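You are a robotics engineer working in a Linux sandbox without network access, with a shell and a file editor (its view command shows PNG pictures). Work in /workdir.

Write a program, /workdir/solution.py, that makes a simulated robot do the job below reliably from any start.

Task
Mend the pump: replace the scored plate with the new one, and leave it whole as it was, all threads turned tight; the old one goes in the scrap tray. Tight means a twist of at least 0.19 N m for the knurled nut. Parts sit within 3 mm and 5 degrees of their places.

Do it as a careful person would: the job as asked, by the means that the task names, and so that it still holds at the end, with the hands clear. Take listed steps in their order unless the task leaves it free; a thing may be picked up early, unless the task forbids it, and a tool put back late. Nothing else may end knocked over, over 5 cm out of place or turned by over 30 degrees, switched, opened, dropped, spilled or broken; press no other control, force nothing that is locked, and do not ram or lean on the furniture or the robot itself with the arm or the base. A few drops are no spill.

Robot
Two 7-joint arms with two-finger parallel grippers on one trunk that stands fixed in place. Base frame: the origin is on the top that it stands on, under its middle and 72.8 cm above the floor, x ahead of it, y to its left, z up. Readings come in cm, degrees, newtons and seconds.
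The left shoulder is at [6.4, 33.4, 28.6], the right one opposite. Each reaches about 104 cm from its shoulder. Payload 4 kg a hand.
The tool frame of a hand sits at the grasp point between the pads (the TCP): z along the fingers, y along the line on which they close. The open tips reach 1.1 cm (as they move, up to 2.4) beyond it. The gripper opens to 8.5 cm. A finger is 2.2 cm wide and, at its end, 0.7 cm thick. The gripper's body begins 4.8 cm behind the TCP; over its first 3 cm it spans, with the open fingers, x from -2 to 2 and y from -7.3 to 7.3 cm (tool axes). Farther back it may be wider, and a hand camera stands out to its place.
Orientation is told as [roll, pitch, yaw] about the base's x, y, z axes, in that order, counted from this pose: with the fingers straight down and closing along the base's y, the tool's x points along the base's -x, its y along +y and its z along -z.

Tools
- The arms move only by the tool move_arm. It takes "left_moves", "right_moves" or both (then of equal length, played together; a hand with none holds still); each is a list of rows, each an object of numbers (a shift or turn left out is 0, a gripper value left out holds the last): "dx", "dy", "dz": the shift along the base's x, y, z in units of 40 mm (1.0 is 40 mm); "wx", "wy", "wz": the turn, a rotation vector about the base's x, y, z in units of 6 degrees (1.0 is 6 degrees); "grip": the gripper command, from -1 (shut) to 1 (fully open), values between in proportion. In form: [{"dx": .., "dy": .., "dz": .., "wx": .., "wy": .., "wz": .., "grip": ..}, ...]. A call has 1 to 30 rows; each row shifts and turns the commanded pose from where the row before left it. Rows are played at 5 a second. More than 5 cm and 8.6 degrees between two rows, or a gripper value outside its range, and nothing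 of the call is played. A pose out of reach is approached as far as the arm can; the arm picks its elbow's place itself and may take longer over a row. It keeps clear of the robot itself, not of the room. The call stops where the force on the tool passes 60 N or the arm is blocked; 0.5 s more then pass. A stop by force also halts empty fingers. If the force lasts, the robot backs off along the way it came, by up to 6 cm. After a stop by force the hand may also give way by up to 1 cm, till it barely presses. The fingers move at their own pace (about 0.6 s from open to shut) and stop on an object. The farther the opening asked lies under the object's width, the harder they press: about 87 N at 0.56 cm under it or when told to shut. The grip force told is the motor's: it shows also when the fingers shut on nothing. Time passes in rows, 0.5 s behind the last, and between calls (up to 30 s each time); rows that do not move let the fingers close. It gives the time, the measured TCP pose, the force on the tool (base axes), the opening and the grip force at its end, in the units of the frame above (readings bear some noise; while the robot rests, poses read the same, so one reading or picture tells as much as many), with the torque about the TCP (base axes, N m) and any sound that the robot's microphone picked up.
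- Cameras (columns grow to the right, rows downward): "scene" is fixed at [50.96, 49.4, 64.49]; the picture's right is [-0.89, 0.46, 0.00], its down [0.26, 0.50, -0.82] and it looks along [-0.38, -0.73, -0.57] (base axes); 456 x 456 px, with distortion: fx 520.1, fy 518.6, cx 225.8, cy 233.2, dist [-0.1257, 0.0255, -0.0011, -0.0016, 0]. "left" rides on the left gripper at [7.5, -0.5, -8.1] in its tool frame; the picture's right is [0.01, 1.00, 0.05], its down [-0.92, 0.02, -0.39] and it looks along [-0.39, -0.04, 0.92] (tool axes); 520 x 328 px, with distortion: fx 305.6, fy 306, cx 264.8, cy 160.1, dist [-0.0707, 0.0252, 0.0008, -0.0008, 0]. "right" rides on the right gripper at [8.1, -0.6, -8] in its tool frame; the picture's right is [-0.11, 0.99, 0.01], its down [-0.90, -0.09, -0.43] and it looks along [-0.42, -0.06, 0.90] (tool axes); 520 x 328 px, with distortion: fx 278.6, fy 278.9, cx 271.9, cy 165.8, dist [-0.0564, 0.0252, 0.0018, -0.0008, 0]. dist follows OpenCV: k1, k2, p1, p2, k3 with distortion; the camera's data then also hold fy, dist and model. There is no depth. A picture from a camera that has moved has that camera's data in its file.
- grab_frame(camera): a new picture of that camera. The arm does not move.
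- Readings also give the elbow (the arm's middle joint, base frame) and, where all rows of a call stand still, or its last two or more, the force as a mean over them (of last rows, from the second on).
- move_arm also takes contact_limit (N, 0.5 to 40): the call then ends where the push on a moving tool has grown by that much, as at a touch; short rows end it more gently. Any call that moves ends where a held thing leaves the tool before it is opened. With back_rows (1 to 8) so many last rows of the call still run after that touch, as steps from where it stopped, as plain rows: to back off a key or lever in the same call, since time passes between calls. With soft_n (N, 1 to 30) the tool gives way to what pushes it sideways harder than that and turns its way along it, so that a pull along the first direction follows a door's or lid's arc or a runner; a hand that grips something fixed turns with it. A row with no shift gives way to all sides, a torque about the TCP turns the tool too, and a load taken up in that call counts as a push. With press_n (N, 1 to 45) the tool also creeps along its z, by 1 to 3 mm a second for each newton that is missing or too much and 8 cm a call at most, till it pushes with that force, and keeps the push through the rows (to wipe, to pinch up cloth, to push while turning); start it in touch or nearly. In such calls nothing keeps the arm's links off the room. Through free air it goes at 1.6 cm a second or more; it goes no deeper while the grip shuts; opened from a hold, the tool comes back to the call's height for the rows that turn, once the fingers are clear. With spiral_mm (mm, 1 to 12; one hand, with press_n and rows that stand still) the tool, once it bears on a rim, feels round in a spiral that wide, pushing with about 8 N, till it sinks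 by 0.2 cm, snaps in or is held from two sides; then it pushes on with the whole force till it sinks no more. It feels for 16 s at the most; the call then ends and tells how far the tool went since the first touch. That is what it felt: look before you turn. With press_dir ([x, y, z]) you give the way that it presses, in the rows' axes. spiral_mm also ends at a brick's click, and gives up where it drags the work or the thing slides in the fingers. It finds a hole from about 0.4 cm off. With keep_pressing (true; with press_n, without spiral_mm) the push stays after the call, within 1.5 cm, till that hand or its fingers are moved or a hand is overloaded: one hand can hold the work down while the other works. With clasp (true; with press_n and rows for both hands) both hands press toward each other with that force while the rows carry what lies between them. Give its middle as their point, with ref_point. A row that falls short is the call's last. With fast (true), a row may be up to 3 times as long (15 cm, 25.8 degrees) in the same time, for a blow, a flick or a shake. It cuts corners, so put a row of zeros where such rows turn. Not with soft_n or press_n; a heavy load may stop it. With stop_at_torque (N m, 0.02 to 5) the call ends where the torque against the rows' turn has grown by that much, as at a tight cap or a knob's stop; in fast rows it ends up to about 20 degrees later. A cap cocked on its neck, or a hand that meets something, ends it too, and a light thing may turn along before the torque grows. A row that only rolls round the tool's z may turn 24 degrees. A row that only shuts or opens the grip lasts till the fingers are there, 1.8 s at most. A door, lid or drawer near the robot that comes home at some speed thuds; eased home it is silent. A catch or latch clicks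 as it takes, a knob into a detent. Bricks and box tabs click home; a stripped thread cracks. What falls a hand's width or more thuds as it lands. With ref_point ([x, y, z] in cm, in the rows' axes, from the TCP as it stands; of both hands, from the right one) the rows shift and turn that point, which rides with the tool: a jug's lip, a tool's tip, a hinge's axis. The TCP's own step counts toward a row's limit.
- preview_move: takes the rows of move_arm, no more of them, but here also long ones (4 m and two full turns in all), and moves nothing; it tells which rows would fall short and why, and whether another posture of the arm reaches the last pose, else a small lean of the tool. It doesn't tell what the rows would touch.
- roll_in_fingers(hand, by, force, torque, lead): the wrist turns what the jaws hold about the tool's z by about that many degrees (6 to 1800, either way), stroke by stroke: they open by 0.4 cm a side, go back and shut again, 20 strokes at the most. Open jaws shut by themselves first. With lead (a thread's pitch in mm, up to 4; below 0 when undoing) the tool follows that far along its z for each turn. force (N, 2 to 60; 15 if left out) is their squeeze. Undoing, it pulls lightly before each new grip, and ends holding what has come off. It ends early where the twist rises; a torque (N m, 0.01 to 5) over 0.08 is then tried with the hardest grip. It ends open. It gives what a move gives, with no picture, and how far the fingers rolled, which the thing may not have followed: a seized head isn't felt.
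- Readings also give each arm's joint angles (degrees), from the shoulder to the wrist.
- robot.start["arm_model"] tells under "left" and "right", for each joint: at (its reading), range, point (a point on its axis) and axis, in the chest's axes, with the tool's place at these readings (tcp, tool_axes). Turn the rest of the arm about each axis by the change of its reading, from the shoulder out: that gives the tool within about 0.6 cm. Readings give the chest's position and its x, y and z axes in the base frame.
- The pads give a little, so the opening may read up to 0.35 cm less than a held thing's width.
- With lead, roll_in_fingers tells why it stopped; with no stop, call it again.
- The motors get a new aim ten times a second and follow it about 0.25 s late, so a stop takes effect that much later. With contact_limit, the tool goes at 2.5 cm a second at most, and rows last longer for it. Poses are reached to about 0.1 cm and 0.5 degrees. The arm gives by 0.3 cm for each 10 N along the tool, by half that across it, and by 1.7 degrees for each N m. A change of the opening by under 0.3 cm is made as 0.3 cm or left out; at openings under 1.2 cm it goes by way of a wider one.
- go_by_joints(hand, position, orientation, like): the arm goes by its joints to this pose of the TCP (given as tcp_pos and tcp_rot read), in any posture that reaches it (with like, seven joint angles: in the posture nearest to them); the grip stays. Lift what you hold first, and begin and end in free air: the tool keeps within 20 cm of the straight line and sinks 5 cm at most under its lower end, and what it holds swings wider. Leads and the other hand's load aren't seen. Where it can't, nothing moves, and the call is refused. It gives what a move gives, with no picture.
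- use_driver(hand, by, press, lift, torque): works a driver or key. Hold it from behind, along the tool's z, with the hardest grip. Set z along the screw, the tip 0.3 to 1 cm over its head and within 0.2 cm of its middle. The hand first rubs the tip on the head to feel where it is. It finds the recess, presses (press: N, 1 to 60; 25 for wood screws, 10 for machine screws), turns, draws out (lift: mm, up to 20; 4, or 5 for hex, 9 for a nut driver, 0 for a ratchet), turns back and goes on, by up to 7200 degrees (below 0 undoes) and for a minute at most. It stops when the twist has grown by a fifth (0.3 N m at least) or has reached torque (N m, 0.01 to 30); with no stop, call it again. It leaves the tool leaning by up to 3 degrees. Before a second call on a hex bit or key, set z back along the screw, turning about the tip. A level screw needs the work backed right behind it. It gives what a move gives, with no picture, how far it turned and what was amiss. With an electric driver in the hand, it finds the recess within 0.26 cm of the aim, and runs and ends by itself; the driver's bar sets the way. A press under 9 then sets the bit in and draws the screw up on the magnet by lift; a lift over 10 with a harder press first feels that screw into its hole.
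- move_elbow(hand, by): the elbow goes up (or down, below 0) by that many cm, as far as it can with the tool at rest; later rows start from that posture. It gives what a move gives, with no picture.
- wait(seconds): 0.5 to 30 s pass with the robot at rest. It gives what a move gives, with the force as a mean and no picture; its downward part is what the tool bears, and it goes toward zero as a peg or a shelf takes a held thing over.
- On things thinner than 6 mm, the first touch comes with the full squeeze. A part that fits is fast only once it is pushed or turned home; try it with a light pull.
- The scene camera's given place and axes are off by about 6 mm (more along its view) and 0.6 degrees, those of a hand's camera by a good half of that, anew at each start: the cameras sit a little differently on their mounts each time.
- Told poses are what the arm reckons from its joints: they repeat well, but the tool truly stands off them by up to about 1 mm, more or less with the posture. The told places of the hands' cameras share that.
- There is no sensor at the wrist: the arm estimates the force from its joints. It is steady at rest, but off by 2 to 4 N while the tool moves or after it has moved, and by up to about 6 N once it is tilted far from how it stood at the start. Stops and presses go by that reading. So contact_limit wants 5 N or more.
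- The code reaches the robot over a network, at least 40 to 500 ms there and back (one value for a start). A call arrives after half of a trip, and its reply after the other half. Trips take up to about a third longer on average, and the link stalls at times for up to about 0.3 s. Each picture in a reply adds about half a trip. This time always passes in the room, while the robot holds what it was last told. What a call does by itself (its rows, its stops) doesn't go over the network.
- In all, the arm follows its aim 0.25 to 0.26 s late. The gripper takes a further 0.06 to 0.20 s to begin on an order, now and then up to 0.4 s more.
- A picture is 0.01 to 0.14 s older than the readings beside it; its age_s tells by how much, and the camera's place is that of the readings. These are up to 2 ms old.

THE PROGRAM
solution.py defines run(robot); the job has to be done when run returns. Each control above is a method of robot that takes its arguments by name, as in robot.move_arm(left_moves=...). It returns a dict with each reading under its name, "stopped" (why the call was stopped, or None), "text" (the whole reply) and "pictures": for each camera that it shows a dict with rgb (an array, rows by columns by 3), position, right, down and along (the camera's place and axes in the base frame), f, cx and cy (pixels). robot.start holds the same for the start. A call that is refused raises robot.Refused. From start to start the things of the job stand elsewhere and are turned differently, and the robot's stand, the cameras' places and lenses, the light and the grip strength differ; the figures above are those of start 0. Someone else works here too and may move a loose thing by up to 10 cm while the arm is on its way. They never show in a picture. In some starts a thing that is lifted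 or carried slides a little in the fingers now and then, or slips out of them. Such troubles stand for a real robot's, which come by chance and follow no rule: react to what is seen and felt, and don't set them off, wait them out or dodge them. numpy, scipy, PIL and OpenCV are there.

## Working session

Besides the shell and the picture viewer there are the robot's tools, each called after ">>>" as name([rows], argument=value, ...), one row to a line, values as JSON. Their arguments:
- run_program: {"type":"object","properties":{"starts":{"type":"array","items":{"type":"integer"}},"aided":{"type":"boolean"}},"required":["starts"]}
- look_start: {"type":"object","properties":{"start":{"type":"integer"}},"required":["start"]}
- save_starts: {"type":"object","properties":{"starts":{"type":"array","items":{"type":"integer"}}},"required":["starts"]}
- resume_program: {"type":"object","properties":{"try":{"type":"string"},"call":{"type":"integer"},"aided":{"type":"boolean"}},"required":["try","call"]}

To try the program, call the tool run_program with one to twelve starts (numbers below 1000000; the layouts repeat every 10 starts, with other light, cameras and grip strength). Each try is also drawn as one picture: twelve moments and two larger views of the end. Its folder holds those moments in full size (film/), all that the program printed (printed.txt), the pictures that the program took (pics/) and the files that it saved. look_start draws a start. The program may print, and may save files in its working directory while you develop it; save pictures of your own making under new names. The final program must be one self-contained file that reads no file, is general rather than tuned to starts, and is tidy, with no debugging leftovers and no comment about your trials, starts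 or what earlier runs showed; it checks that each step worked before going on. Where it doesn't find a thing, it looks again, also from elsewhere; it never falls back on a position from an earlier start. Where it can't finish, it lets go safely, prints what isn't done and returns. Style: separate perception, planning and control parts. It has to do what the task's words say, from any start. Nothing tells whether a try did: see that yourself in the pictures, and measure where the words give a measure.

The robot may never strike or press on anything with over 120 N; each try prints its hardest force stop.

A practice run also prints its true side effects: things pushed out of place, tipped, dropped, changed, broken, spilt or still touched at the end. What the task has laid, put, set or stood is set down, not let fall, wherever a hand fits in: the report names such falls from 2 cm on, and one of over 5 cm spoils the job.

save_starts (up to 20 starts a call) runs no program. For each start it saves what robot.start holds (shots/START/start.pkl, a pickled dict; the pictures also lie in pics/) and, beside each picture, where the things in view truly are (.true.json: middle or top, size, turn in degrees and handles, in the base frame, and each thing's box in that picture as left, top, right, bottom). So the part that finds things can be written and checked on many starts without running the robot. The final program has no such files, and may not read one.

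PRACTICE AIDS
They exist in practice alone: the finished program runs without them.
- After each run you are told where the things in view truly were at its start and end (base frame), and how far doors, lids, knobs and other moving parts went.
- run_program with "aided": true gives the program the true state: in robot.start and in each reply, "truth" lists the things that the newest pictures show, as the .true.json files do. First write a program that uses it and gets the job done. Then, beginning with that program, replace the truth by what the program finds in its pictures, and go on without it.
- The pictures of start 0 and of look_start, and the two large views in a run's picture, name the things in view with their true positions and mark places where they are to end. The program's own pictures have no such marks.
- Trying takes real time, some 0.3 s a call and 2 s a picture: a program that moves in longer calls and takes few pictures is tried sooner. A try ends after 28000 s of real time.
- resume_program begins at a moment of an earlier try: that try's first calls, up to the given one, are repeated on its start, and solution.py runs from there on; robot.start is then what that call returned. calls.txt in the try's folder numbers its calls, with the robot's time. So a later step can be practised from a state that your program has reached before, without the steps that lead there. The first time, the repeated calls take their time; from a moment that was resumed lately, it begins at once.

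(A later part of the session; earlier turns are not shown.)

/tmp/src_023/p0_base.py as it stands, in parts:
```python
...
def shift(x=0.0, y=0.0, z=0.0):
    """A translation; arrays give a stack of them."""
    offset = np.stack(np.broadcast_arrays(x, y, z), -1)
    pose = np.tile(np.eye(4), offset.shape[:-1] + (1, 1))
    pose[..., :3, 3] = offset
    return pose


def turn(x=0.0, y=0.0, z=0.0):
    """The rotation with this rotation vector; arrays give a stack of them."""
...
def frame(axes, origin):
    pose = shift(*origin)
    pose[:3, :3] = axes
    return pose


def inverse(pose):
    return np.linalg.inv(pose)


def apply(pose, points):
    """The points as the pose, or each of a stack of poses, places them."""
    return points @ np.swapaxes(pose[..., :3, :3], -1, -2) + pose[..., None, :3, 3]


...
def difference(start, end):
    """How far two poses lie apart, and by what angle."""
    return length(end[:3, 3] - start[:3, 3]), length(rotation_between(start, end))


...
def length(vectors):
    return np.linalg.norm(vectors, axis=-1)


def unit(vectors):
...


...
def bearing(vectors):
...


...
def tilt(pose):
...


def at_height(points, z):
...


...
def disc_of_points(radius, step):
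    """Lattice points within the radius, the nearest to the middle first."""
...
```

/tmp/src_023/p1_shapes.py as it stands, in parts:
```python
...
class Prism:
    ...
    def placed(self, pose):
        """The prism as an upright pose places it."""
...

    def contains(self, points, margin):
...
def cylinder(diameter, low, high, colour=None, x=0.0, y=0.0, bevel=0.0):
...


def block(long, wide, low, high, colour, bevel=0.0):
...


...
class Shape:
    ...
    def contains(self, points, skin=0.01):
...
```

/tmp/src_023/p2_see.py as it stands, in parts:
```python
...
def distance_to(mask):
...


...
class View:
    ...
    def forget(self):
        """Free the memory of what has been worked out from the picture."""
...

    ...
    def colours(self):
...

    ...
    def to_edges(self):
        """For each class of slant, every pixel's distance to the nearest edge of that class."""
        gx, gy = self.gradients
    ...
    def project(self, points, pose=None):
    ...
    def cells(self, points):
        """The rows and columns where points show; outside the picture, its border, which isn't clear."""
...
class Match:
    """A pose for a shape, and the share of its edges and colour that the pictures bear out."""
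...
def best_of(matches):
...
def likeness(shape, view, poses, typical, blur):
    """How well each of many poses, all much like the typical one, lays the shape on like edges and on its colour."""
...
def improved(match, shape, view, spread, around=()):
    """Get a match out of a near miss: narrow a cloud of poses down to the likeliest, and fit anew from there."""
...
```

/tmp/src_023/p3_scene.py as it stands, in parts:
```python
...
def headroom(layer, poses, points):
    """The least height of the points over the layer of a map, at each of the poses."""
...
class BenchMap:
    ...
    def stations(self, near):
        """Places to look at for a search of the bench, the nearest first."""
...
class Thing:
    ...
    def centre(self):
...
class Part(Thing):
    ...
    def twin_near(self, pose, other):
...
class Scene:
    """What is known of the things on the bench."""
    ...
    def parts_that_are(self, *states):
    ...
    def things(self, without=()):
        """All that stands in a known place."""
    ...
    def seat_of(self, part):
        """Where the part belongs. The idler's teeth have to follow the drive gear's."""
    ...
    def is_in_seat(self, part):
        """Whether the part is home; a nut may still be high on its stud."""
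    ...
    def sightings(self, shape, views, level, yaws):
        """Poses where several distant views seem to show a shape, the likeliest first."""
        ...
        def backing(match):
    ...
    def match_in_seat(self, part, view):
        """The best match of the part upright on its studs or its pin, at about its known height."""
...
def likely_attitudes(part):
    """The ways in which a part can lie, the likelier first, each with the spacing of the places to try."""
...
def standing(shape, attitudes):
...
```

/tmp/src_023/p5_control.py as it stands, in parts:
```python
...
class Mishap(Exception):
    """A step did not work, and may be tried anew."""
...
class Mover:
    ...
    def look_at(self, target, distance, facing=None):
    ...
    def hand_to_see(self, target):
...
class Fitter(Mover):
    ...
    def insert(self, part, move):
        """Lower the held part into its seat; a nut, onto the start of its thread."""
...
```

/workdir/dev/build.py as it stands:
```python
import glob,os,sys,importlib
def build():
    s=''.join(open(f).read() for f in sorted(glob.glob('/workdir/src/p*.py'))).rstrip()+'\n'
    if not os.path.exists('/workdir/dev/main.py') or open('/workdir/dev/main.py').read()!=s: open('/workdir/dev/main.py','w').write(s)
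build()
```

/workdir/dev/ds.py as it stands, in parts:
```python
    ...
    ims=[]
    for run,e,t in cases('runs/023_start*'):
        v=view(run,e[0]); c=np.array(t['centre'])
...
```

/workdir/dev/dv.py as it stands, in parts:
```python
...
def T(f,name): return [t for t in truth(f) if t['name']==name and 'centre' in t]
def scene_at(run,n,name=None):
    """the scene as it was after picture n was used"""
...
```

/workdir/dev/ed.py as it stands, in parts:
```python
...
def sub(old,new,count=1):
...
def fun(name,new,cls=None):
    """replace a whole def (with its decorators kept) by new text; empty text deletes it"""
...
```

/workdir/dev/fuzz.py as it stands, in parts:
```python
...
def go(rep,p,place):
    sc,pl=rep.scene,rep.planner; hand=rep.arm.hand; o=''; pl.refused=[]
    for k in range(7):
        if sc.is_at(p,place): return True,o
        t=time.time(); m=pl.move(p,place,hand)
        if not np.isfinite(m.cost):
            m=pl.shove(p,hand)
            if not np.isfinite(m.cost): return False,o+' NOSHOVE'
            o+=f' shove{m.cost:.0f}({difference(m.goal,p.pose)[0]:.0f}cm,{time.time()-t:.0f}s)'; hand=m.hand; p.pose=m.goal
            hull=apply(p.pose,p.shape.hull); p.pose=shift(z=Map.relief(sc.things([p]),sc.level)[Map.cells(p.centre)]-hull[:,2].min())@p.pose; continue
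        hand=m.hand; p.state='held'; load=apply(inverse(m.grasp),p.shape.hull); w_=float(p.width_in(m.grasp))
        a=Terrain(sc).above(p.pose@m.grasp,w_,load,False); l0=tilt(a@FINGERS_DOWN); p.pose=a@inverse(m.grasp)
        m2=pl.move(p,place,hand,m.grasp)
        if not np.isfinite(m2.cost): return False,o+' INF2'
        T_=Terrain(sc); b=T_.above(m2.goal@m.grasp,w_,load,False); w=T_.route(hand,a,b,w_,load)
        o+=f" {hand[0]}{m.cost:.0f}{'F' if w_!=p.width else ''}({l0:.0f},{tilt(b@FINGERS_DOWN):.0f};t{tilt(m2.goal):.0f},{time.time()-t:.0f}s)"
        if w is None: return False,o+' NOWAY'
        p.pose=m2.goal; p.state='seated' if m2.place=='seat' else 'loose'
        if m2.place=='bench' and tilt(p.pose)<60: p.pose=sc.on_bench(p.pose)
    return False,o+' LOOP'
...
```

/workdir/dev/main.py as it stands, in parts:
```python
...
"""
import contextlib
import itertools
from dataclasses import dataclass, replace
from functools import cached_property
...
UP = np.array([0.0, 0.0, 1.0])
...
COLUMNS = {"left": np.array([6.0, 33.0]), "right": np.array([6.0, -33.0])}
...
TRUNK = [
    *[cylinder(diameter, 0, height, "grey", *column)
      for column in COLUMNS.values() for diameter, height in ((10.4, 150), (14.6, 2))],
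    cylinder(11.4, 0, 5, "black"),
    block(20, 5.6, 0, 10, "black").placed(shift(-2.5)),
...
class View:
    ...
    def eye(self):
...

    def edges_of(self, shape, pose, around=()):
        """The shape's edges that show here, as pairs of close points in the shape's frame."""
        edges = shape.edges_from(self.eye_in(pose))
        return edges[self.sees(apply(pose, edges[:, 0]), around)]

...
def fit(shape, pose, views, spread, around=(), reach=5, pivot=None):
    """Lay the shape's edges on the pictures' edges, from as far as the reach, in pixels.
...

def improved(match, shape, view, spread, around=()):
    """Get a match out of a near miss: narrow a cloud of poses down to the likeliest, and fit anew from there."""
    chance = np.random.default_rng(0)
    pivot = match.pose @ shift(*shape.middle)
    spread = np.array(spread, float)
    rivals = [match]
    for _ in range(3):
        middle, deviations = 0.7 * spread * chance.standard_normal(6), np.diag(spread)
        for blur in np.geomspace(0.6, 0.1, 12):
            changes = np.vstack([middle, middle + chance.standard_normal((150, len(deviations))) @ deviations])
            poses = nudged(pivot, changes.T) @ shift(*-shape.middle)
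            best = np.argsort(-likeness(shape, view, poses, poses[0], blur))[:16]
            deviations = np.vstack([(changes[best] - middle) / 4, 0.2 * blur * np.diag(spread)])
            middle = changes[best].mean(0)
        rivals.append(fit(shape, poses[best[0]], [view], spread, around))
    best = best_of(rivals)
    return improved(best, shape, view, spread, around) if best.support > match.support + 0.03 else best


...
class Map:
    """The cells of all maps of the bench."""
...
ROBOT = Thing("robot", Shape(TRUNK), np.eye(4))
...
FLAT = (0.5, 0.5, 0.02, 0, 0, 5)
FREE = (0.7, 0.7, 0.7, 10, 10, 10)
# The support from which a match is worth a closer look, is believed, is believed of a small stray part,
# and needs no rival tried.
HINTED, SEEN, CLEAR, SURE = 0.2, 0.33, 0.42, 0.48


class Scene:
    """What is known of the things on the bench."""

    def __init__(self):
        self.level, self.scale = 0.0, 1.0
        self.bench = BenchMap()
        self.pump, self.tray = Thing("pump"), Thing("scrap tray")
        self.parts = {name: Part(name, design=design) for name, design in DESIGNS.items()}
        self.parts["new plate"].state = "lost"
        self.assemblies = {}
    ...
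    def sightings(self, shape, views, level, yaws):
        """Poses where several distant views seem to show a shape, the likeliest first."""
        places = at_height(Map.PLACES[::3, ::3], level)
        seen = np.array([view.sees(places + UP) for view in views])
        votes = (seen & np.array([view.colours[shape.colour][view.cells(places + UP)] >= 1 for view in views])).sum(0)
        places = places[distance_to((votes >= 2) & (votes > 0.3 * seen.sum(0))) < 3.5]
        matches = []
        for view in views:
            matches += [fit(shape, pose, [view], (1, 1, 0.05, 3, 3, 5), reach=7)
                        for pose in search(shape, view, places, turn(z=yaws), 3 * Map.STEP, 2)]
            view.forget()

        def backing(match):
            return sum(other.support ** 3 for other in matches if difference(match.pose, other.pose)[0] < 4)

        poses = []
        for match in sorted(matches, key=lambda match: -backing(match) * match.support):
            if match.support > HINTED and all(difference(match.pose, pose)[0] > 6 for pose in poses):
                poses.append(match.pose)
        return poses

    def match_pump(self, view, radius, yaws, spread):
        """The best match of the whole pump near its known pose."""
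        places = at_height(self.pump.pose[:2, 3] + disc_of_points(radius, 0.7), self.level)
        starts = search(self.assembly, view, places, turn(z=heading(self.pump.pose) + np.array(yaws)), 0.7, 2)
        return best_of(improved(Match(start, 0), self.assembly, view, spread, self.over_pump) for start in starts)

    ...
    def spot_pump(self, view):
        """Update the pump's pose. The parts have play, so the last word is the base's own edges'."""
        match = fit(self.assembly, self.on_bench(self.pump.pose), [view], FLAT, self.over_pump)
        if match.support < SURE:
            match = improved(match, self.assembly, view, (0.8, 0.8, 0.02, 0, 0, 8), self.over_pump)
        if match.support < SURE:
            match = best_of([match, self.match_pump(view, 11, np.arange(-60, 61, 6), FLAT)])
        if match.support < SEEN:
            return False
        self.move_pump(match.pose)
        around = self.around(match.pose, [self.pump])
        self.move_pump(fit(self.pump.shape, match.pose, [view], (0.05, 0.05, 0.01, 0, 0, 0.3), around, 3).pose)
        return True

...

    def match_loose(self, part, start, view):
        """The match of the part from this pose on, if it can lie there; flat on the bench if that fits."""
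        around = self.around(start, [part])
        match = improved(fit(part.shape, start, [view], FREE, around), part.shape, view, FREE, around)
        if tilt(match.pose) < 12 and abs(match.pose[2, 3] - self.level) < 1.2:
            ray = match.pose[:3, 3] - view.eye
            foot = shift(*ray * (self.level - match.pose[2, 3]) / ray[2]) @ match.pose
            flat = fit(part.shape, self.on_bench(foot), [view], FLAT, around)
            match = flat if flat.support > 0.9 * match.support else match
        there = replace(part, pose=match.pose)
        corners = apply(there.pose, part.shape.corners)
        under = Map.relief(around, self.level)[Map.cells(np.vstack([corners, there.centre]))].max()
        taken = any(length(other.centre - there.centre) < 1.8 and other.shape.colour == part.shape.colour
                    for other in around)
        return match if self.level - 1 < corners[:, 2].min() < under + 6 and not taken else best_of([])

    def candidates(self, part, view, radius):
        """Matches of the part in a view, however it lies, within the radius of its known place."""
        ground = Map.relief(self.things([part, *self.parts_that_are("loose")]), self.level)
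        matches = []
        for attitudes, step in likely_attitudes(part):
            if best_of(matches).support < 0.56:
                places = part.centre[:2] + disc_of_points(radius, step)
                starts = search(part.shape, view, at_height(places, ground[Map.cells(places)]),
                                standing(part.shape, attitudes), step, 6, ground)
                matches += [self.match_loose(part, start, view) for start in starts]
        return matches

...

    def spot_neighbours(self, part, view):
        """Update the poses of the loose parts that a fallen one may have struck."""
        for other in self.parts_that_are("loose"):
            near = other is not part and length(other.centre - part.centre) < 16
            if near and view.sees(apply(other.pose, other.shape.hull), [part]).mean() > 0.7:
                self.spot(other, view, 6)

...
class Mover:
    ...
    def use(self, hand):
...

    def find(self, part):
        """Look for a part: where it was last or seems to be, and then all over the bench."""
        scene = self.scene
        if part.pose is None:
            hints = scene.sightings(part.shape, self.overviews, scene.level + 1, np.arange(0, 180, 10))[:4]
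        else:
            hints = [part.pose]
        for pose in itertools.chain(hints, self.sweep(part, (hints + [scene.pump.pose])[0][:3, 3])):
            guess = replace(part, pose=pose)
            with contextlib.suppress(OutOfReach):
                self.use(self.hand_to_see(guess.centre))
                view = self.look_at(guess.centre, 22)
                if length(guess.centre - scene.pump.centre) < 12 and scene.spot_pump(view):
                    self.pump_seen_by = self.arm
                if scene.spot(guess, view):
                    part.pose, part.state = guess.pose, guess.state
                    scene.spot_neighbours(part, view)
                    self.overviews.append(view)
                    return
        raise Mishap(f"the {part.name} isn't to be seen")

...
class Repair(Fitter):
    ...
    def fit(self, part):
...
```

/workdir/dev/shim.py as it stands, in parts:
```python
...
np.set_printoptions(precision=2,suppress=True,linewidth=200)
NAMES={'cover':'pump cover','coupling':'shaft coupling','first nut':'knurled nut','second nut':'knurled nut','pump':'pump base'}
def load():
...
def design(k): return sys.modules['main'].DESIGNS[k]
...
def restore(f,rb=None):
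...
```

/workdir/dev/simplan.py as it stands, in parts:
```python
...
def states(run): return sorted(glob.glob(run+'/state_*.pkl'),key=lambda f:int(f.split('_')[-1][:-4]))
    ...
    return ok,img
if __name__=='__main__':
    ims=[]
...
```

View /workdir/dev/a.png

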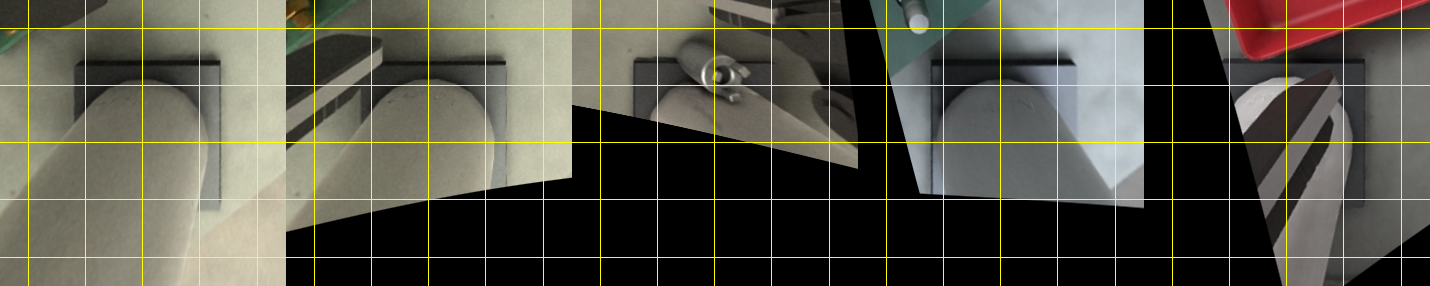

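```bash
cd /workdir && cat > /tmp/e1.py <<'E'
import sys; sys.path.insert(0,'/workdir/dev')
from ed import *
sub('''    *[cylinder(diameter, 0, height, "grey", *column)
      for column in COLUMNS.values() for diameter, height in ((10.4, 150), (14.6, 2))],
''','''    *[cylinder(9.8, 0, 150, "grey", *column) for column in COLUMNS.values()],
    *[block(10.8, 10.8, 0, 0.6, "black").placed(shift(*column)) for column in COLUMNS.values()],
''')
sub("import contextlib\n","import contextlib\nimport copy\n")
sub('''    def edges_of(self, shape, pose, around=()):''','''    def without(self, things):
        """The view blind to the edges of known things, which might pass for those of another."""
        view = copy.copy(self)
        view.forget()
        view.clear = self.clear.copy()
        for thing in things:
            edges = self.edges_of(thing.shape, thing.pose, [other for other in things if other is not thing])
            stretch = (edges[:, 1] - edges[:, 0])[:, None] * thing.shape.spacing * [[-25], [25]]
            ends = self.project(apply(thing.pose, edges[:, :1] + stretch))
            cv2.polylines(view.clear, list(ends.round().astype(np.int32)), False, 0, 3)
        return view

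    def edges_of(self, shape, pose, around=()):''')
sub("def improved(match, shape, view, spread, around=()):","def improved(match, shape, views, spread, around=()):")
sub("best = np.argsort(-likeness(shape, view, poses, poses[0], blur))[:16]","best = np.argsort(-sum(likeness(shape, view, poses, poses[0], blur) for view in views))[:16]")
sub("rivals.append(fit(shape, poses[best[0]], [view], spread, around))","rivals.append(fit(shape, poses[best[0]], views, spread, around))")
sub("return improved(best, shape, view, spread, around)","return improved(best, shape, views, spread, around)")
sub("improved(Match(start, 0), self.assembly, view, spread","improved(Match(start, 0), self.assembly, [view], spread")
sub("improved(match, self.assembly, view, (0.8","improved(match, self.assembly, [view], (0.8")
sub("search(shape, view, places, turn(z=yaws)","search(shape, [view], places, turn(z=yaws)")
sub("search(self.assembly, view, places","search(self.assembly, [view], places")
fun('search','''
def may_be_at(shape, view, places, step):
    """At which places the view shows edges and the shape's colour close by."""
    gaps = np.maximum(distance_to(view.colours[shape.colour] > 0), view.to_edges.min(0))
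    gaps = np.pad(gaps[1:-1, 1:-1], 1, constant_values=np.inf)
    near = (0.5 * shape.radius + step) * view.picture["f"] / length(places - view.eye)
    return gaps[view.cells(places + UP * min(shape.height, shape.radius) / 2)] < near


def search(shape, views, places, attitudes, step, count=4, ground=None):
    """The likeliest poses of a shape, of all the attitudes at all the places, or resting on a map's ground."""
    places = places[sum(may_be_at(shape, view, places, step) for view in views) >= len(views) / 2]
    tiles = np.floor(places / [8, 8, 3])
    found = []
    for tile in np.unique(tiles, axis=0):
        group = places[(tiles == tile).all(1)]
        for attitude in attitudes:
            poses = shift(*group.T) @ attitude
            if ground is not None:
                poses[:, 2, 3] -= headroom(ground, poses, shape.core)
            scores = sum(likeness(shape, view, poses, poses.mean(0), 0.8 * step) for view in views)
            found.append((scores.max(), poses[scores.argmax()].copy()))
    poses = []
    for _, pose in sorted(found, key=lambda item: -item[0]):
        gaps = np.reshape([difference(pose @ shift(*shape.middle), other @ shift(*shape.middle)) for other in poses], (-1, 2))
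        angles_here = gaps[gaps[:, 0] < 2, 1]
        if len(angles_here) < 3 and np.all(angles_here > 35):
            poses.append(pose)
        if len(poses) == count:
            break
    return poses
''')
fun('match_loose','''
    def at_rest(self, part, pose, eye):
        """The pose in which the part would lie on the bench, that looks most like this one to the eye."""
        upward = pose[:3, 2] + [1e-6, 0, 0]
        tilts = np.array([0, 180, *(part.design.tipped or [90])])
        righting = turn(*unit(np.cross(UP, upward)) * min(tilts - tilt(pose), key=abs))
        resting = standing(part.shape, righting @ frame(pose[:3, :3], (0, 0, 0))[None])[0]
        ray = replace(part, pose=pose).centre - eye
        place = eye + ray * (self.level + replace(part, pose=resting).centre[2] - eye[2]) / ray[2]
        return shift(*place[:2], self.level) @ resting

    def can_lie(self, part, around):
        """Whether the part would rest on something here, and neither in another thing nor on the leaflet."""
        corners, cell = apply(part.pose, part.shape.corners), Map.cells(part.centre)
        under = Map.relief(around, self.level)[Map.cells(np.vstack([apply(part.pose, part.shape.hull), part.centre]))]
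        highest = max(under.max() + 0.8, self.level + 4 * (self.clutter[cell] > 0 or not part.is_round))
        core = apply(part.pose, part.shape.core)
        sunk = np.any([thing.shape.contains(apply(inverse(thing.pose), core)) for thing in [*around, ROBOT]], 0)
        return (self.level - 0.5 < corners[:, 2].min() < highest and sunk.mean() < 0.2
                and (self.clutter[cell] < 10 or not part.is_round))

    def match_loose(self, part, start, views):
        """The match of the part from this pose on, if it can lie there; at rest on the bench if that fits."""
        around = self.around(start, [part])
        match = improved(fit(part.shape, start, views, FREE, around), part.shape, views, FREE, around)
        resting = replace(part, pose=self.at_rest(part, match.pose, np.mean([view.eye for view in views], 0)))
        rested = fit(part.shape, resting.pose, views, FLAT, around, pivot=shift(*resting.centre))
        match = rested if rested.support > 0.85 * match.support else match
        return match if self.can_lie(replace(part, pose=match.pose), around) else best_of([])
''','Scene')
fun('candidates','''
    def locate(self, part, views, near, radius):
        """The best match of the part in some views, however it lies, within the radius of a point."""
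        views = [view.without(self.things([part])) for view in views]
        relief = Map.relief(self.things([part, *self.parts_that_are("loose")]), self.level)
        ground = ndimage.grey_erosion(relief, 4) if part.is_round else relief  # a small part fits under overhangs
        matches = []
        for attitudes, step in likely_attitudes(part):
            if best_of(matches).support < BEYOND_DOUBT:
                places = near[:2] + disc_of_points(radius, step)
                places = places[self.bench.inside[Map.cells(places)] & (self.clutter[Map.cells(places)] < 20)]
                starts = search(part.shape, views, at_height(places, ground[Map.cells(places)]),
                                standing(part.shape, attitudes), step, 9, ground)
                matches += [self.match_loose(part, start, views) for start in starts]
        return best_of(matches)
''','Scene')
fun('spot','''
    def place(self, part, pose):
        part.pose = pose if part.pose is None else part.twin_near(pose, part.pose)
        part.state = "seated" if self.is_in_seat(part) else "loose"

    def spot(self, part, view):
        """Update the part's pose and state from a close view. Tells whether it was seen about where it was."""
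        if length((part.pose - self.seat_of(part))[:2, 3]) < 1 and tilt(part.pose) < 10:
            match = self.match_in_seat(part, view)
        else:
            match = fit(part.shape, part.pose, [view], STEADY, self.around(part.pose, [part]), pivot=shift(*part.centre))
        needed = HINTED if part.state == "seated" else SEEN
        if match.support < (HINTED if part.state == "seated" else BEYOND_DOUBT):
            rival = self.match_loose(part, part.pose, [view])
            if rival.support > max(match.support + 0.08, SEEN):
                match = rival
        if match.support > needed:
            self.place(part, match.pose)
        return match.support > needed
''','Scene')
fun('spot_neighbours','''
    def spot_neighbours(self, part, views):
        """Update the poses of the loose parts that a fallen one may have struck."""
        for other in self.parts_that_are("loose"):
            if other is not part and length(other.centre - part.centre) < 16:
                unmoved = fit(other.shape, other.pose, views, STEADY, self.around(other.pose, [other]))
                if unmoved.support < SEEN:
                    moved = self.locate(other, views, other.centre, 8)
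                    if moved.support > SURE:
                        self.place(other, moved.pose)
''','Scene')
sub('''FREE = (0.7, 0.7, 0.7, 10, 10, 10)
# The support from which a match is worth a closer look, is believed, is believed of a small stray part,
# and needs no rival tried.
HINTED, SEEN, CLEAR, SURE = 0.2, 0.33, 0.42, 0.48''','''STEADY = (0.3, 0.3, 0.05, 1, 1, 4)
FREE = (0.7, 0.7, 0.7, 10, 10, 10)
# The support from which a match is worth a closer look, is believed where it was expected, is believed
# anywhere, and needs no rival tried.
HINTED, SEEN, SURE, BEYOND_DOUBT = 0.2, 0.33, 0.48, 0.6''')
E
python /tmp/e1.py && python dev/build.py && cat > dev/loc.py <<'E'
import sys; sys.path.insert(0,'/workdir/dev')
from simplan import *
def scene_for(run,n):
    sc=scene_at(run,n); rep=shim.restore(states(run)[3]); sc.bench,sc.clutter=rep.scene.bench,rep.scene.clutter; sc.tray.shape=rep.scene.tray.shape; return sc
CASES=[('212','coupling',(134,140,148)),('212','coupling',(205,212,235)),('212','coupling',(212,242,255)),('216','coupling',(188,218,141)),('216','coupling',(317,420,482)),('210','second nut',(1050,1054,1091)),
 ('214','first nut',(1213,1217,1237)),('217','coupling',(130,137,148)),('217','coupling',(148,153,158)),('215','first nut',(1199,)),('214','cover',(411,)),('219','first nut',(1412,1436,1448)),('219','coupling',(112,119)),('216','first nut',(1623,1627)),('214','second nut',(923,932,936))]
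if __name__=='__main__':
  ims=[]; ml=Scene.match_loose; log=[]
  def w(s,p,st,v): r=ml(s,p,st,v); log.append((r.support,replace(p,pose=r.pose).centre if r.support else replace(p,pose=st).centre,tilt(r.pose))); return r
  Scene.match_loose=w
  for k in (map(int,sys.argv[1:]) if sys.argv[1:] else range(len(CASES))):
    s,name,ns=CASES[k]; run='runs/023_start'+s; sc=scene_for(run,ns[0]); p=sc.parts[name]; p.state='lost'; vs=[view(run,n) for n in ns]
    near=np.mean([v.eye+v.pose[:3,2]*(sc.level+1-v.eye[2])/v.pose[2,2] for v in vs],0); log.clear(); t=time.time(); m=sc.locate(p,vs,near,20)
    ts=[t_ for v in vs for t_ in T(v.f,shim.NAMES.get(name,name))]
    e=lambda c:min([length(c-t_['centre']) for t_ in ts],default=99)
    print(k,s,name,f"{m.support:.2f} t{tilt(m.pose):.0f} err {e(replace(p,pose=m.pose).centre):.1f} |",' '.join(f"{a:.2f}{'*t%d'%tl if e(c)<1 else ''}" for a,c,tl in log),f'{time.time()-t:.0f}s',flush=True)
E
(python dev/loc.py 0 1 2 3 4 5 6 > /tmp/f1.txt 2>&1 & sleep 3; python dev/loc.py 7 8 9 10 11 12 13 14 > /tmp/f2.txt 2>&1; wait); cat /tmp/f1.txt /tmp/f2.txt
```

```text
0 212 coupling 0.33 t90 err 19.0 | 0.23 0.18 0.00 0.00 0.00 0.29 0.33 0.00 0.32 7s
1 212 coupling 0.39 t84 err 0.8 | 0.29 0.00*t0 0.29 0.39*t84 0.23 0.00 0.23 0.00 0.12 8s
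2 212 coupling 0.47 t82 err 0.5 | 0.18 0.00*t0 0.00*t0 0.47*t82 0.00 0.00 0.00 0.00 0.00 7s
3 216 coupling 0.42 t90 err 0.2 | 0.27 0.34 0.38 0.25 0.42*t89 0.35*t101 0.24 0.00 0.40 6s
4 216 coupling 0.54 t90 err 0.1 | 0.54*t89 0.54*t89 0.34 0.22 0.19 0.19 0.00 0.24 0.00 6s
5 210 second nut 0.45 t0 err 0.5 | 0.43*t179 0.45*t0 0.00*t0 0.44*t179 0.45*t179 0.00 3s
6 214 first nut 0.00 t0 err 28.8 | 0.00 0.00 0.00 0.00 0.00 0.00 0.00 0.00 0.00 5s
7 217 coupling 0.26 t90 err 201.0 | 0.00 0.00 0.14 0.00 0.00 0.00 0.26 0.00 0.00 6s
8 217 coupling 0.19 t90 err 203.0 | 0.00 0.00 0.00 0.00 0.00 0.00 0.00 0.00 0.19 6s
9 215 first nut 0.46 t42 err 0.5 | 0.46*t41 0.00*t0 0.00*t0 0.00 0.00 0.00 0.01 0.00 0.00 2s
10 214 cover 0.84 t0 err 0.0 | 0.84*t0 0.84*t0 0.84*t0 0.84*t0 0.00 0.84*t0 0.00 0.16 0.84*t0 3s
11 219 first nut 0.63 t0 err 0.1 | 0.62*t0 0.63*t0 0.63*t0 0.24 0.30 0.00 0.00 0.00 0.00 5s
12 219 coupling 0.56 t89 err 0.2 | 0.53*t88 0.48*t92 0.55*t88 0.32 0.35 0.26 0.56*t88 0.33 0.27 5s
13 216 first nut 0.60 t180 err 0.1 | 0.60*t179 0.00*t0 0.00*t0 0.16 0.00 0.12 0.13 0.13 0.00 3s
14 214 second nut 0.52 t88 err 0.1 | 0.32*t32 0.52*t87 0.35*t21 0.17 0.20 0.23 0.17 0.00 0.00 5s
```

```bash
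cd /workdir && cat > /tmp/e1.py <<'E'
import sys; sys.path.insert(0,'/workdir/dev')
from ed import *
fun('at_rest','''
    def ground_for(self, part):
        """The map of the heights that the part could lie at. A small one fits under overhangs."""
        relief = Map.relief(self.things([part, *self.parts_that_are("loose")]), self.level)
        return ndimage.grey_erosion(relief, 3) if part.is_round else relief

    def at_rest(self, part, eye):
        """The part resting on level ground, where it would look much the same to the eye."""
        tilts = np.array([0, 180, *(part.design.tipped or [90])])
        righting = turn(*unit(np.cross(UP, part.pose[:3, 2] + [1e-6, 0, 0])) * min(tilts - tilt(part.pose), key=abs))
        resting = replace(part, pose=standing(part.shape, righting @ part.pose[None])[0])
        level, ray = self.ground_for(part)[Map.cells(part.centre)], part.centre - eye
        place = eye + ray * (level + resting.centre[2] - eye[2]) / ray[2]
        return replace(part, pose=shift(*place[:2], level) @ resting.pose)
''','Scene')
sub("self.level - 0.5 < corners","self.level - (0.3 if part.is_round else 0.7) < corners")
fun('match_loose','''
    def match_loose(self, part, start, views):
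        """The match of the part from this pose on, if it can lie there; on level ground if that fits."""
        around = self.around(start, [part])
        free = improved(fit(part.shape, start, views, FREE, around), part.shape, views, FREE, around)
        resting = self.at_rest(replace(part, pose=free.pose), np.mean([view.eye for view in views], 0))
        spins = turn(z=np.arange(0, part.design.period, 20 if part.is_round else 180))
        level = best_of(fit(part.shape, resting.pose @ spin, views, FLAT, around, pivot=shift(*resting.centre))
                        for spin in spins)
        matches = [level, free] if level.support > 0.85 * free.support else [free, level]
        return next((match for match in matches if self.can_lie(replace(part, pose=match.pose), around)), best_of([]))
''','Scene')
fun('locate','''
    def locate(self, part, views, near, radius):
        """The best matches of the part in some views, however it lies, within the radius of a point."""
        views = [view.without(self.things([part])) for view in views]
        ground, matches = self.ground_for(part), []
        for attitudes, step in likely_attitudes(part):
            if best_of(matches).support < BEYOND_DOUBT:
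                places = near[:2] + disc_of_points(radius, step)
                places = places[self.bench.inside[Map.cells(places)] & (self.clutter[Map.cells(places)] < 20)]
                starts = search(part.shape, views, at_height(places, ground[Map.cells(places)]),
                                standing(part.shape, attitudes), step, 9, ground)
                matches += [self.match_loose(part, start, views) for start in starts]
        return distinct(sorted(matches, key=lambda match: -match.support), 4)
''','Scene')
sub("moved = self.locate(other, views, other.centre, 8)","moved = best_of(self.locate(other, views, other.centre, 8))")
sub('''        poses = []
        for match in sorted(matches, key=lambda match: -backing(match) * match.support):
            if match.support > HINTED and all(difference(match.pose, pose)[0] > 6 for pose in poses):
                poses.append(match.pose)
        return poses
''','''        return [match.pose for match in distinct(sorted(matches, key=lambda match: -backing(match) * match.support), 6)]
''')
sub('''class Scene:
    """What is known''','''def distinct(matches, gap):
    """The matches worth a closer look, but for those that lie within the gap of an earlier one."""
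    kept = []
    for match in matches:
        if match.support > HINTED and all(difference(match.pose, other.pose)[0] > gap for other in kept):
            kept.append(match)
    return kept


class Scene:
    """What is known''')
E
python /tmp/e1.py && python dev/build.py && sed -i 's/m=sc.locate(p,vs,near,20)/m=best_of(sc.locate(p,vs,near,20)); ims+=[crop(draw(v.without(sc.things([p])),[(p.shape,m.pose)],sc.things([p]),sc=4),v,p.shape,m.pose,4,220) for v in vs if m.support]/' dev/loc.py && echo "  if ims: mont(ims,6)" >> dev/loc.py && python dev/loc.py 1 2 3 5
```

```text
1 212 coupling 0.35 t90 err 0.2 | 0.29 0.31*t89 0.29*t95 0.35*t89 0.21 0.00 0.15 0.00 0.12 9s
2 212 coupling 0.42 t90 err 0.4 | 0.21 0.35*t89 0.36*t89 0.42*t89 0.00 0.00 0.15 0.00 0.00 9s
3 216 coupling 0.45 t90 err 0.2 | 0.30 0.29 0.28 0.26 0.45*t89 0.35*t101 0.29 0.29 0.28 7s
5 210 second nut 0.45 t180 err 0.1 | 0.43*t179 0.35*t0 0.34*t0 0.44*t179 0.45*t179 0.32*t0 4s
```

View /workdir/dev/a.png

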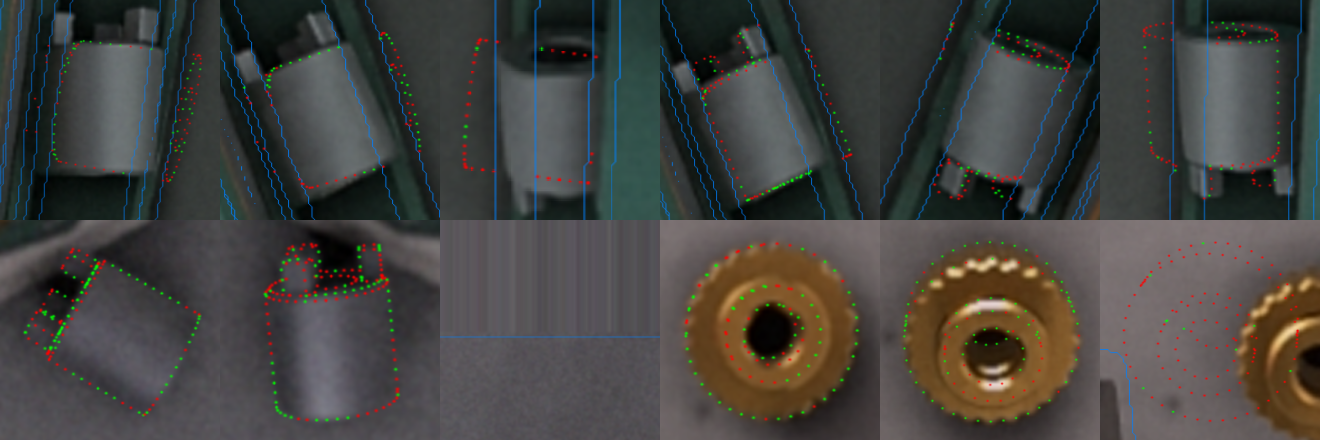

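```bash
cd /workdir && cat > /tmp/e1.py <<'E'
import sys; sys.path.insert(0,'/workdir/dev')
from ed import *
fun('locate','''
    def locate(self, part, views, near, radius):
        """The best matches of the part in some views, however it lies, within the radius of a point."""
        blinded = [view.without(self.things([part])) for view in views]
        ground, matches = self.ground_for(part), []
        for attitudes, step in likely_attitudes(part):
            places = near[:2] + disc_of_points(radius, step)
            places = places[self.bench.inside[Map.cells(places)] & (self.clutter[Map.cells(places)] < 20)]
            for start in search(part.shape, blinded, at_height(places, ground[Map.cells(places)]),
                                standing(part.shape, attitudes), step, 9, ground):
                match = self.match_loose(part, start, views)
                own = fit(part.shape, match.pose, blinded, (0.01, 0, 0, 0, 0, 0), self.around(start, [part]))
                matches.append(Match(match.pose, np.sqrt(match.support * own.support)))
            if best_of(matches).support > BEYOND_DOUBT:
                break
        return distinct(sorted(matches, key=lambda match: -match.support), 4)
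''','Scene')
fun('find','''
    def find(self, part):
        """Look for a part: where it was last or seems to be, and then all over the bench."""
        scene = self.scene
        if part.pose is None:
            hints = scene.sightings(part.shape, self.overviews, scene.level + 1, np.arange(0, 180, 10))[:4]
        else:
            hints = [part.pose]
        targets = [pose[:3, 3] for pose in hints or [scene.pump.pose]]
        for target in targets + list(at_height(scene.bench.stations(targets[0]), scene.level)):
            for match in self.seek(part, target, 30, 22)[:3]:
                if part.is_round or match.support < BEYOND_DOUBT:
                    match = best_of(self.seek(part, replace(part, pose=match.pose).centre, 21, 2.5))
                if match.support > (SEEN if part.is_round else SURE):
                    scene.place(part, match.pose)
                    scene.spot_neighbours(part, self.close_views)
                    return
        raise Mishap(f"the {part.name} isn't to be seen")
''','Mover')
fun('sweep','''
    def seek(self, part, target, distance, radius):
        """Matches of a part near a target, from looks all round it; for a plate, one clear look will do."""
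        scene, views, matches = self.scene, [], []
        self.use(self.hand_to_see(target))
        for side in (None, -110, 0, 110):
            facing = None if side is None else bearing(target[:2] - COLUMNS[self.arm.hand]) + side
            with contextlib.suppress(OutOfReach):
                views.append(self.look_at(target, distance, facing))
            if views and (side == 110 or (side is None and not part.is_round)):
                matches = scene.locate(part, views, target, radius)
                if best_of(matches).support > BEYOND_DOUBT:
                    break
        self.close_views = views
        return matches
''','Mover')
E
python /tmp/e1.py && python dev/build.py && (python dev/loc.py 7 8 9 10 11 12 13 14 6 4 > /tmp/f2.txt 2>&1 & sleep 3; python dev/loc.py 0 1 2 3 > /tmp/f1.txt 2>&1; cp dev/a.png /tmp/a.png; wait); cp /tmp/a.png dev/a.png; cat /tmp/f1.txt /tmp/f2.txt
```

```text
0 212 coupling 0.33 t90 err 19.0 | 0.00 0.18 0.22 0.17 0.22 0.29 0.33 0.22 0.24 8s
1 212 coupling 0.33 t90 err 0.2 | 0.25*t89 0.30*t89 0.33 0.34*t89 0.21 0.00 0.21 0.00 0.17 9s
2 212 coupling 0.58 t90 err 0.1 | 0.19 0.49 0.51 0.57*t89 0.00 0.00 0.15 0.00 0.00 8s
3 216 coupling 0.45 t90 err 0.2 | 0.30 0.29 0.28 0.26 0.45*t89 0.35*t101 0.29 0.29 0.28 6s
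7 217 coupling 0.20 t90 err 192.5 | 0.00 0.00 0.00 0.12 0.00 0.00 0.22 0.00 0.21 7s
8 217 coupling 0.20 t90 err 203.1 | 0.00 0.21 0.00 0.17 0.00 0.00 0.00 0.19 0.00 7s
9 215 first nut 0.39 t50 err 0.4 | 0.39*t49 0.26*t89 0.33*t90 0.31 0.00 0.37 0.33 0.30*t50 0.25 2s
10 214 cover 0.84 t0 err 0.0 | 0.84*t0 0.84*t0 0.84*t0 0.84*t0 0.84*t0 0.84*t0 0.21 0.31 0.84*t0 3s
11 219 first nut 0.64 t0 err 0.1 | 0.64*t0 0.65*t0 0.62*t0 0.21 0.16 0.17 0.17 0.17 0.16 6s
12 219 coupling 0.48 t92 err 0.7 | 0.46*t89 0.48*t92 0.48*t89 0.32 0.31 0.46*t89 0.46*t89 0.13 0.33 6s
13 216 first nut 0.60 t180 err 0.1 | 0.60*t179 0.45*t0 0.46*t0 0.11 0.09 0.07 0.13 0.14 0.06 3s
14 214 second nut 0.49 t90 err 0.1 | 0.34*t55 0.51*t89 0.35*t21 0.19 0.26 0.23 0.14 0.20 0.08 5s
6 214 first nut 0.59 t50 err 20.7 | 0.00 0.00 0.00 0.58 0.00 0.00 0.00 0.17 0.16 5s
4 216 coupling 0.54 t90 err 0.1 | 0.54*t89 0.54*t89 0.34 0.22 0.21 0.19 0.18 0.16 0.18 6s
```

```bash
cd /workdir && python dev/loc.py 1 9 12
```

```text
1 212 coupling 0.33 t90 err 0.2 | 0.25*t89 0.30*t89 0.33 0.34*t89 0.21 0.00 0.21 0.00 0.17 8s
9 215 first nut 0.39 t50 err 0.4 | 0.39*t49 0.26*t89 0.33*t90 0.31 0.00 0.37 0.33 0.30*t50 0.25 2s
12 219 coupling 0.48 t92 err 0.7 | 0.46*t89 0.48*t92 0.48*t89 0.32 0.31 0.46*t89 0.46*t89 0.13 0.33 5s
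```

View /workdir/dev/a.png

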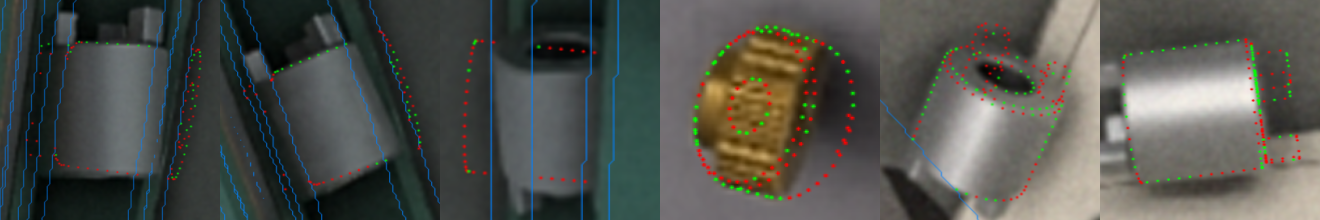

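```bash
cd /workdir && cat > /tmp/e1.py <<'E'
import sys; sys.path.insert(0,'/workdir/dev')
from ed import *
fun('search','''
def search(shape, views, places, attitudes, step, count, ground=None, per_place=3):
    """The likeliest poses of a shape, of all the attitudes at all the places, or resting on a map's ground."""
    places = places[sum(may_be_at(shape, view, places, step) for view in views) >= len(views) / 2]
    tiles = np.floor((places - places[:1]) / [8, 8, 3] + 0.5)
    found = []
    for tile in np.unique(tiles, axis=0):
        group = places[(tiles == tile).all(1)]
        for attitude in attitudes:
            poses = shift(*group.T) @ attitude
            if ground is not None:
                poses[:, 2, 3] -= headroom(ground, poses, shape.core)
            scores = sum(likeness(shape, view, poses, poses.mean(0), 0.8 * step) for view in views)
            found.append((scores.max(), poses[scores.argmax()] @ shift(*shape.middle)))
    kept = []
    for _, pose in sorted(found, key=lambda item: -item[0])[:400]:
        angles = [angle for gap, angle in (difference(pose, other) for other in kept) if gap < 2]
        if len(kept) < count and len(angles) < per_place and min(angles, default=180) > 35:
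            kept.append(pose)
    return [pose @ shift(*-shape.middle) for pose in kept]
''')
fun('locate','''
    def locate(self, part, views, near, radius):
        """The best matches of the part in some views, within the radius of a point.

        The smaller the radius, the more of the ways in which it may lie are tried in full.
        """
        blinded = [view.without(self.things([part])) for view in views]
        ground, matches = self.ground_for(part), []
        for attitudes, step in likely_attitudes(part):
            step, count, per_place = (step, 9, 3) if radius > 3 else (0.6 * step, 16, 16)
            places = near[:2] + disc_of_points(radius, step)
            places = places[self.bench.inside[Map.cells(places)] & (self.clutter[Map.cells(places)] < 20)]
            for start in search(part.shape, blinded, at_height(places, ground[Map.cells(places)]),
                                standing(part.shape, attitudes), step, count, ground, per_place):
                match = self.match_loose(part, start, views)
                own = fit(part.shape, match.pose, blinded, FIXED, self.around(start, [part]))
                matches.append(Match(match.pose, np.sqrt(match.support * own.support)))
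            if best_of(matches).support > BEYOND_DOUBT:
                break
        return distinct(sorted(matches, key=lambda match: -match.support), 4)
''','Scene')
sub("STEADY = (0.3","FIXED = (0.01, 0.01, 0, 0, 0, 0)\nSTEADY = (0.3")
sub('''        return (self.level - (0.3 if part.is_round else 0.7) < corners[:, 2].min() < highest and sunk.mean() < 0.2
                and (self.clutter[cell] < 10 or not part.is_round))''','''        on_scores = any(thing.name == "scored plate" and length(thing.centre - part.centre) < 3.2 for thing in around)
        return (self.level - (0.3 if part.is_round else 0.7) < corners[:, 2].min() < highest and sunk.mean() < 0.2
                and not (part.is_round and self.clutter[cell] > 10) and not (part.is_nut and on_scores))''')
sub('''        """Whether the part would rest on something here, and neither in another thing nor on the leaflet."""''','''        """Whether the part would rest on something here. The leaflet's drawings and the old plate's scores don't count."""''')
E
python /tmp/e1.py && python dev/build.py && sed -i 's/m=best_of(sc.locate(p,vs,near,20));/m=best_of(sc.locate(p,vs,near,20)); log.clear(); m=best_of(sc.locate(p,vs,replace(p,pose=m.pose).centre,1.5)) if m.support else m;/; s/for a,c,tl in log)/for a,c,tl in sorted(log,key=lambda x:-x[0])[:9])/' dev/loc.py && (python dev/loc.py 7 8 11 13 14 6 4 3 > /tmp/f2.txt 2>&1 & sleep 3; python dev/loc.py 0 2 5 > /tmp/f1.txt 2>&1; wait; python dev/loc.py 1 9 12); cat /tmp/f1.txt /tmp/f2.txt
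```

```text
1 212 coupling 0.56 t90 err 0.1 | 0.57*t89 0.57*t89 0.56*t89 0.49*t90 0.49*t90 0.35*t89 0.34*t89 0.34*t89 0.30*t97 20s
9 215 first nut 0.50 t90 err 0.2 | 0.50*t90 0.46*t40 0.40*t49 0.38*t49 0.38*t108 0.38*t49 0.37*t50 0.36*t49 0.35*t49 5s
12 219 coupling 0.56 t88 err 0.2 | 0.56*t88 0.56*t88 0.56*t88 0.55*t87 0.54*t87 0.49*t92 0.40*t89 0.37*t90 0.37*t111 10s
0 212 coupling 0.26 t90 err 13.5 | 0.26 0.25 0.24 0.24 0.23 0.23 0.21 0.21 0.21 16s
2 212 coupling 0.58 t90 err 0.1 | 0.58*t89 0.58*t90 0.58*t89 0.57*t89 0.51 0.48*t90 0.48*t90 0.48*t90 0.48*t90 19s
5 210 second nut 0.44 t180 err 0.1 | 0.44*t179 0.44*t179 0.44*t179 0.44*t179 0.43*t179 0.36*t0 0.35*t0 0.35*t0 0.35*t0 9s
7 217 coupling 0.00 t0 err 194.2 | 0.19 0.17 0.16 0.16 0.14 0.14 0.14 0.13 0.13 18s
8 217 coupling 0.26 t90 err 202.3 | 0.27 0.23 0.22 0.20 0.19 0.19 0.19 0.18 0.17 13s
11 219 first nut 0.64 t0 err 0.2 | 0.65*t0 0.65*t0 0.65*t0 0.64*t0 0.64*t0 0.64*t0 0.64*t0 0.64*t0 0.63*t0 12s
13 216 first nut 0.60 t180 err 0.1 | 0.60*t179 0.60*t179 0.60*t179 0.60*t179 0.60*t179 0.59*t179 0.46*t0 0.46*t0 0.46*t0 8s
14 214 second nut 0.53 t90 err 0.0 | 0.54*t89 0.53*t89 0.52*t89 0.52*t89 0.48*t88 0.47*t88 0.46*t87 0.46*t88 0.46*t88 13s
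6 214 first nut 0.00 t0 err 28.8 |  5s
4 216 coupling 0.55 t90 err 0.1 | 0.55*t89 0.54*t89 0.51*t89 0.50*t89 0.45*t90 0.45*t90 0.44*t90 0.34*t179 0.34*t30 13s
3 216 coupling 0.46 t90 err 0.2 | 0.46*t90 0.45*t90 0.39 0.36*t90 0.35 0.33 0.32*t89 0.30 0.29*t18 12s
```

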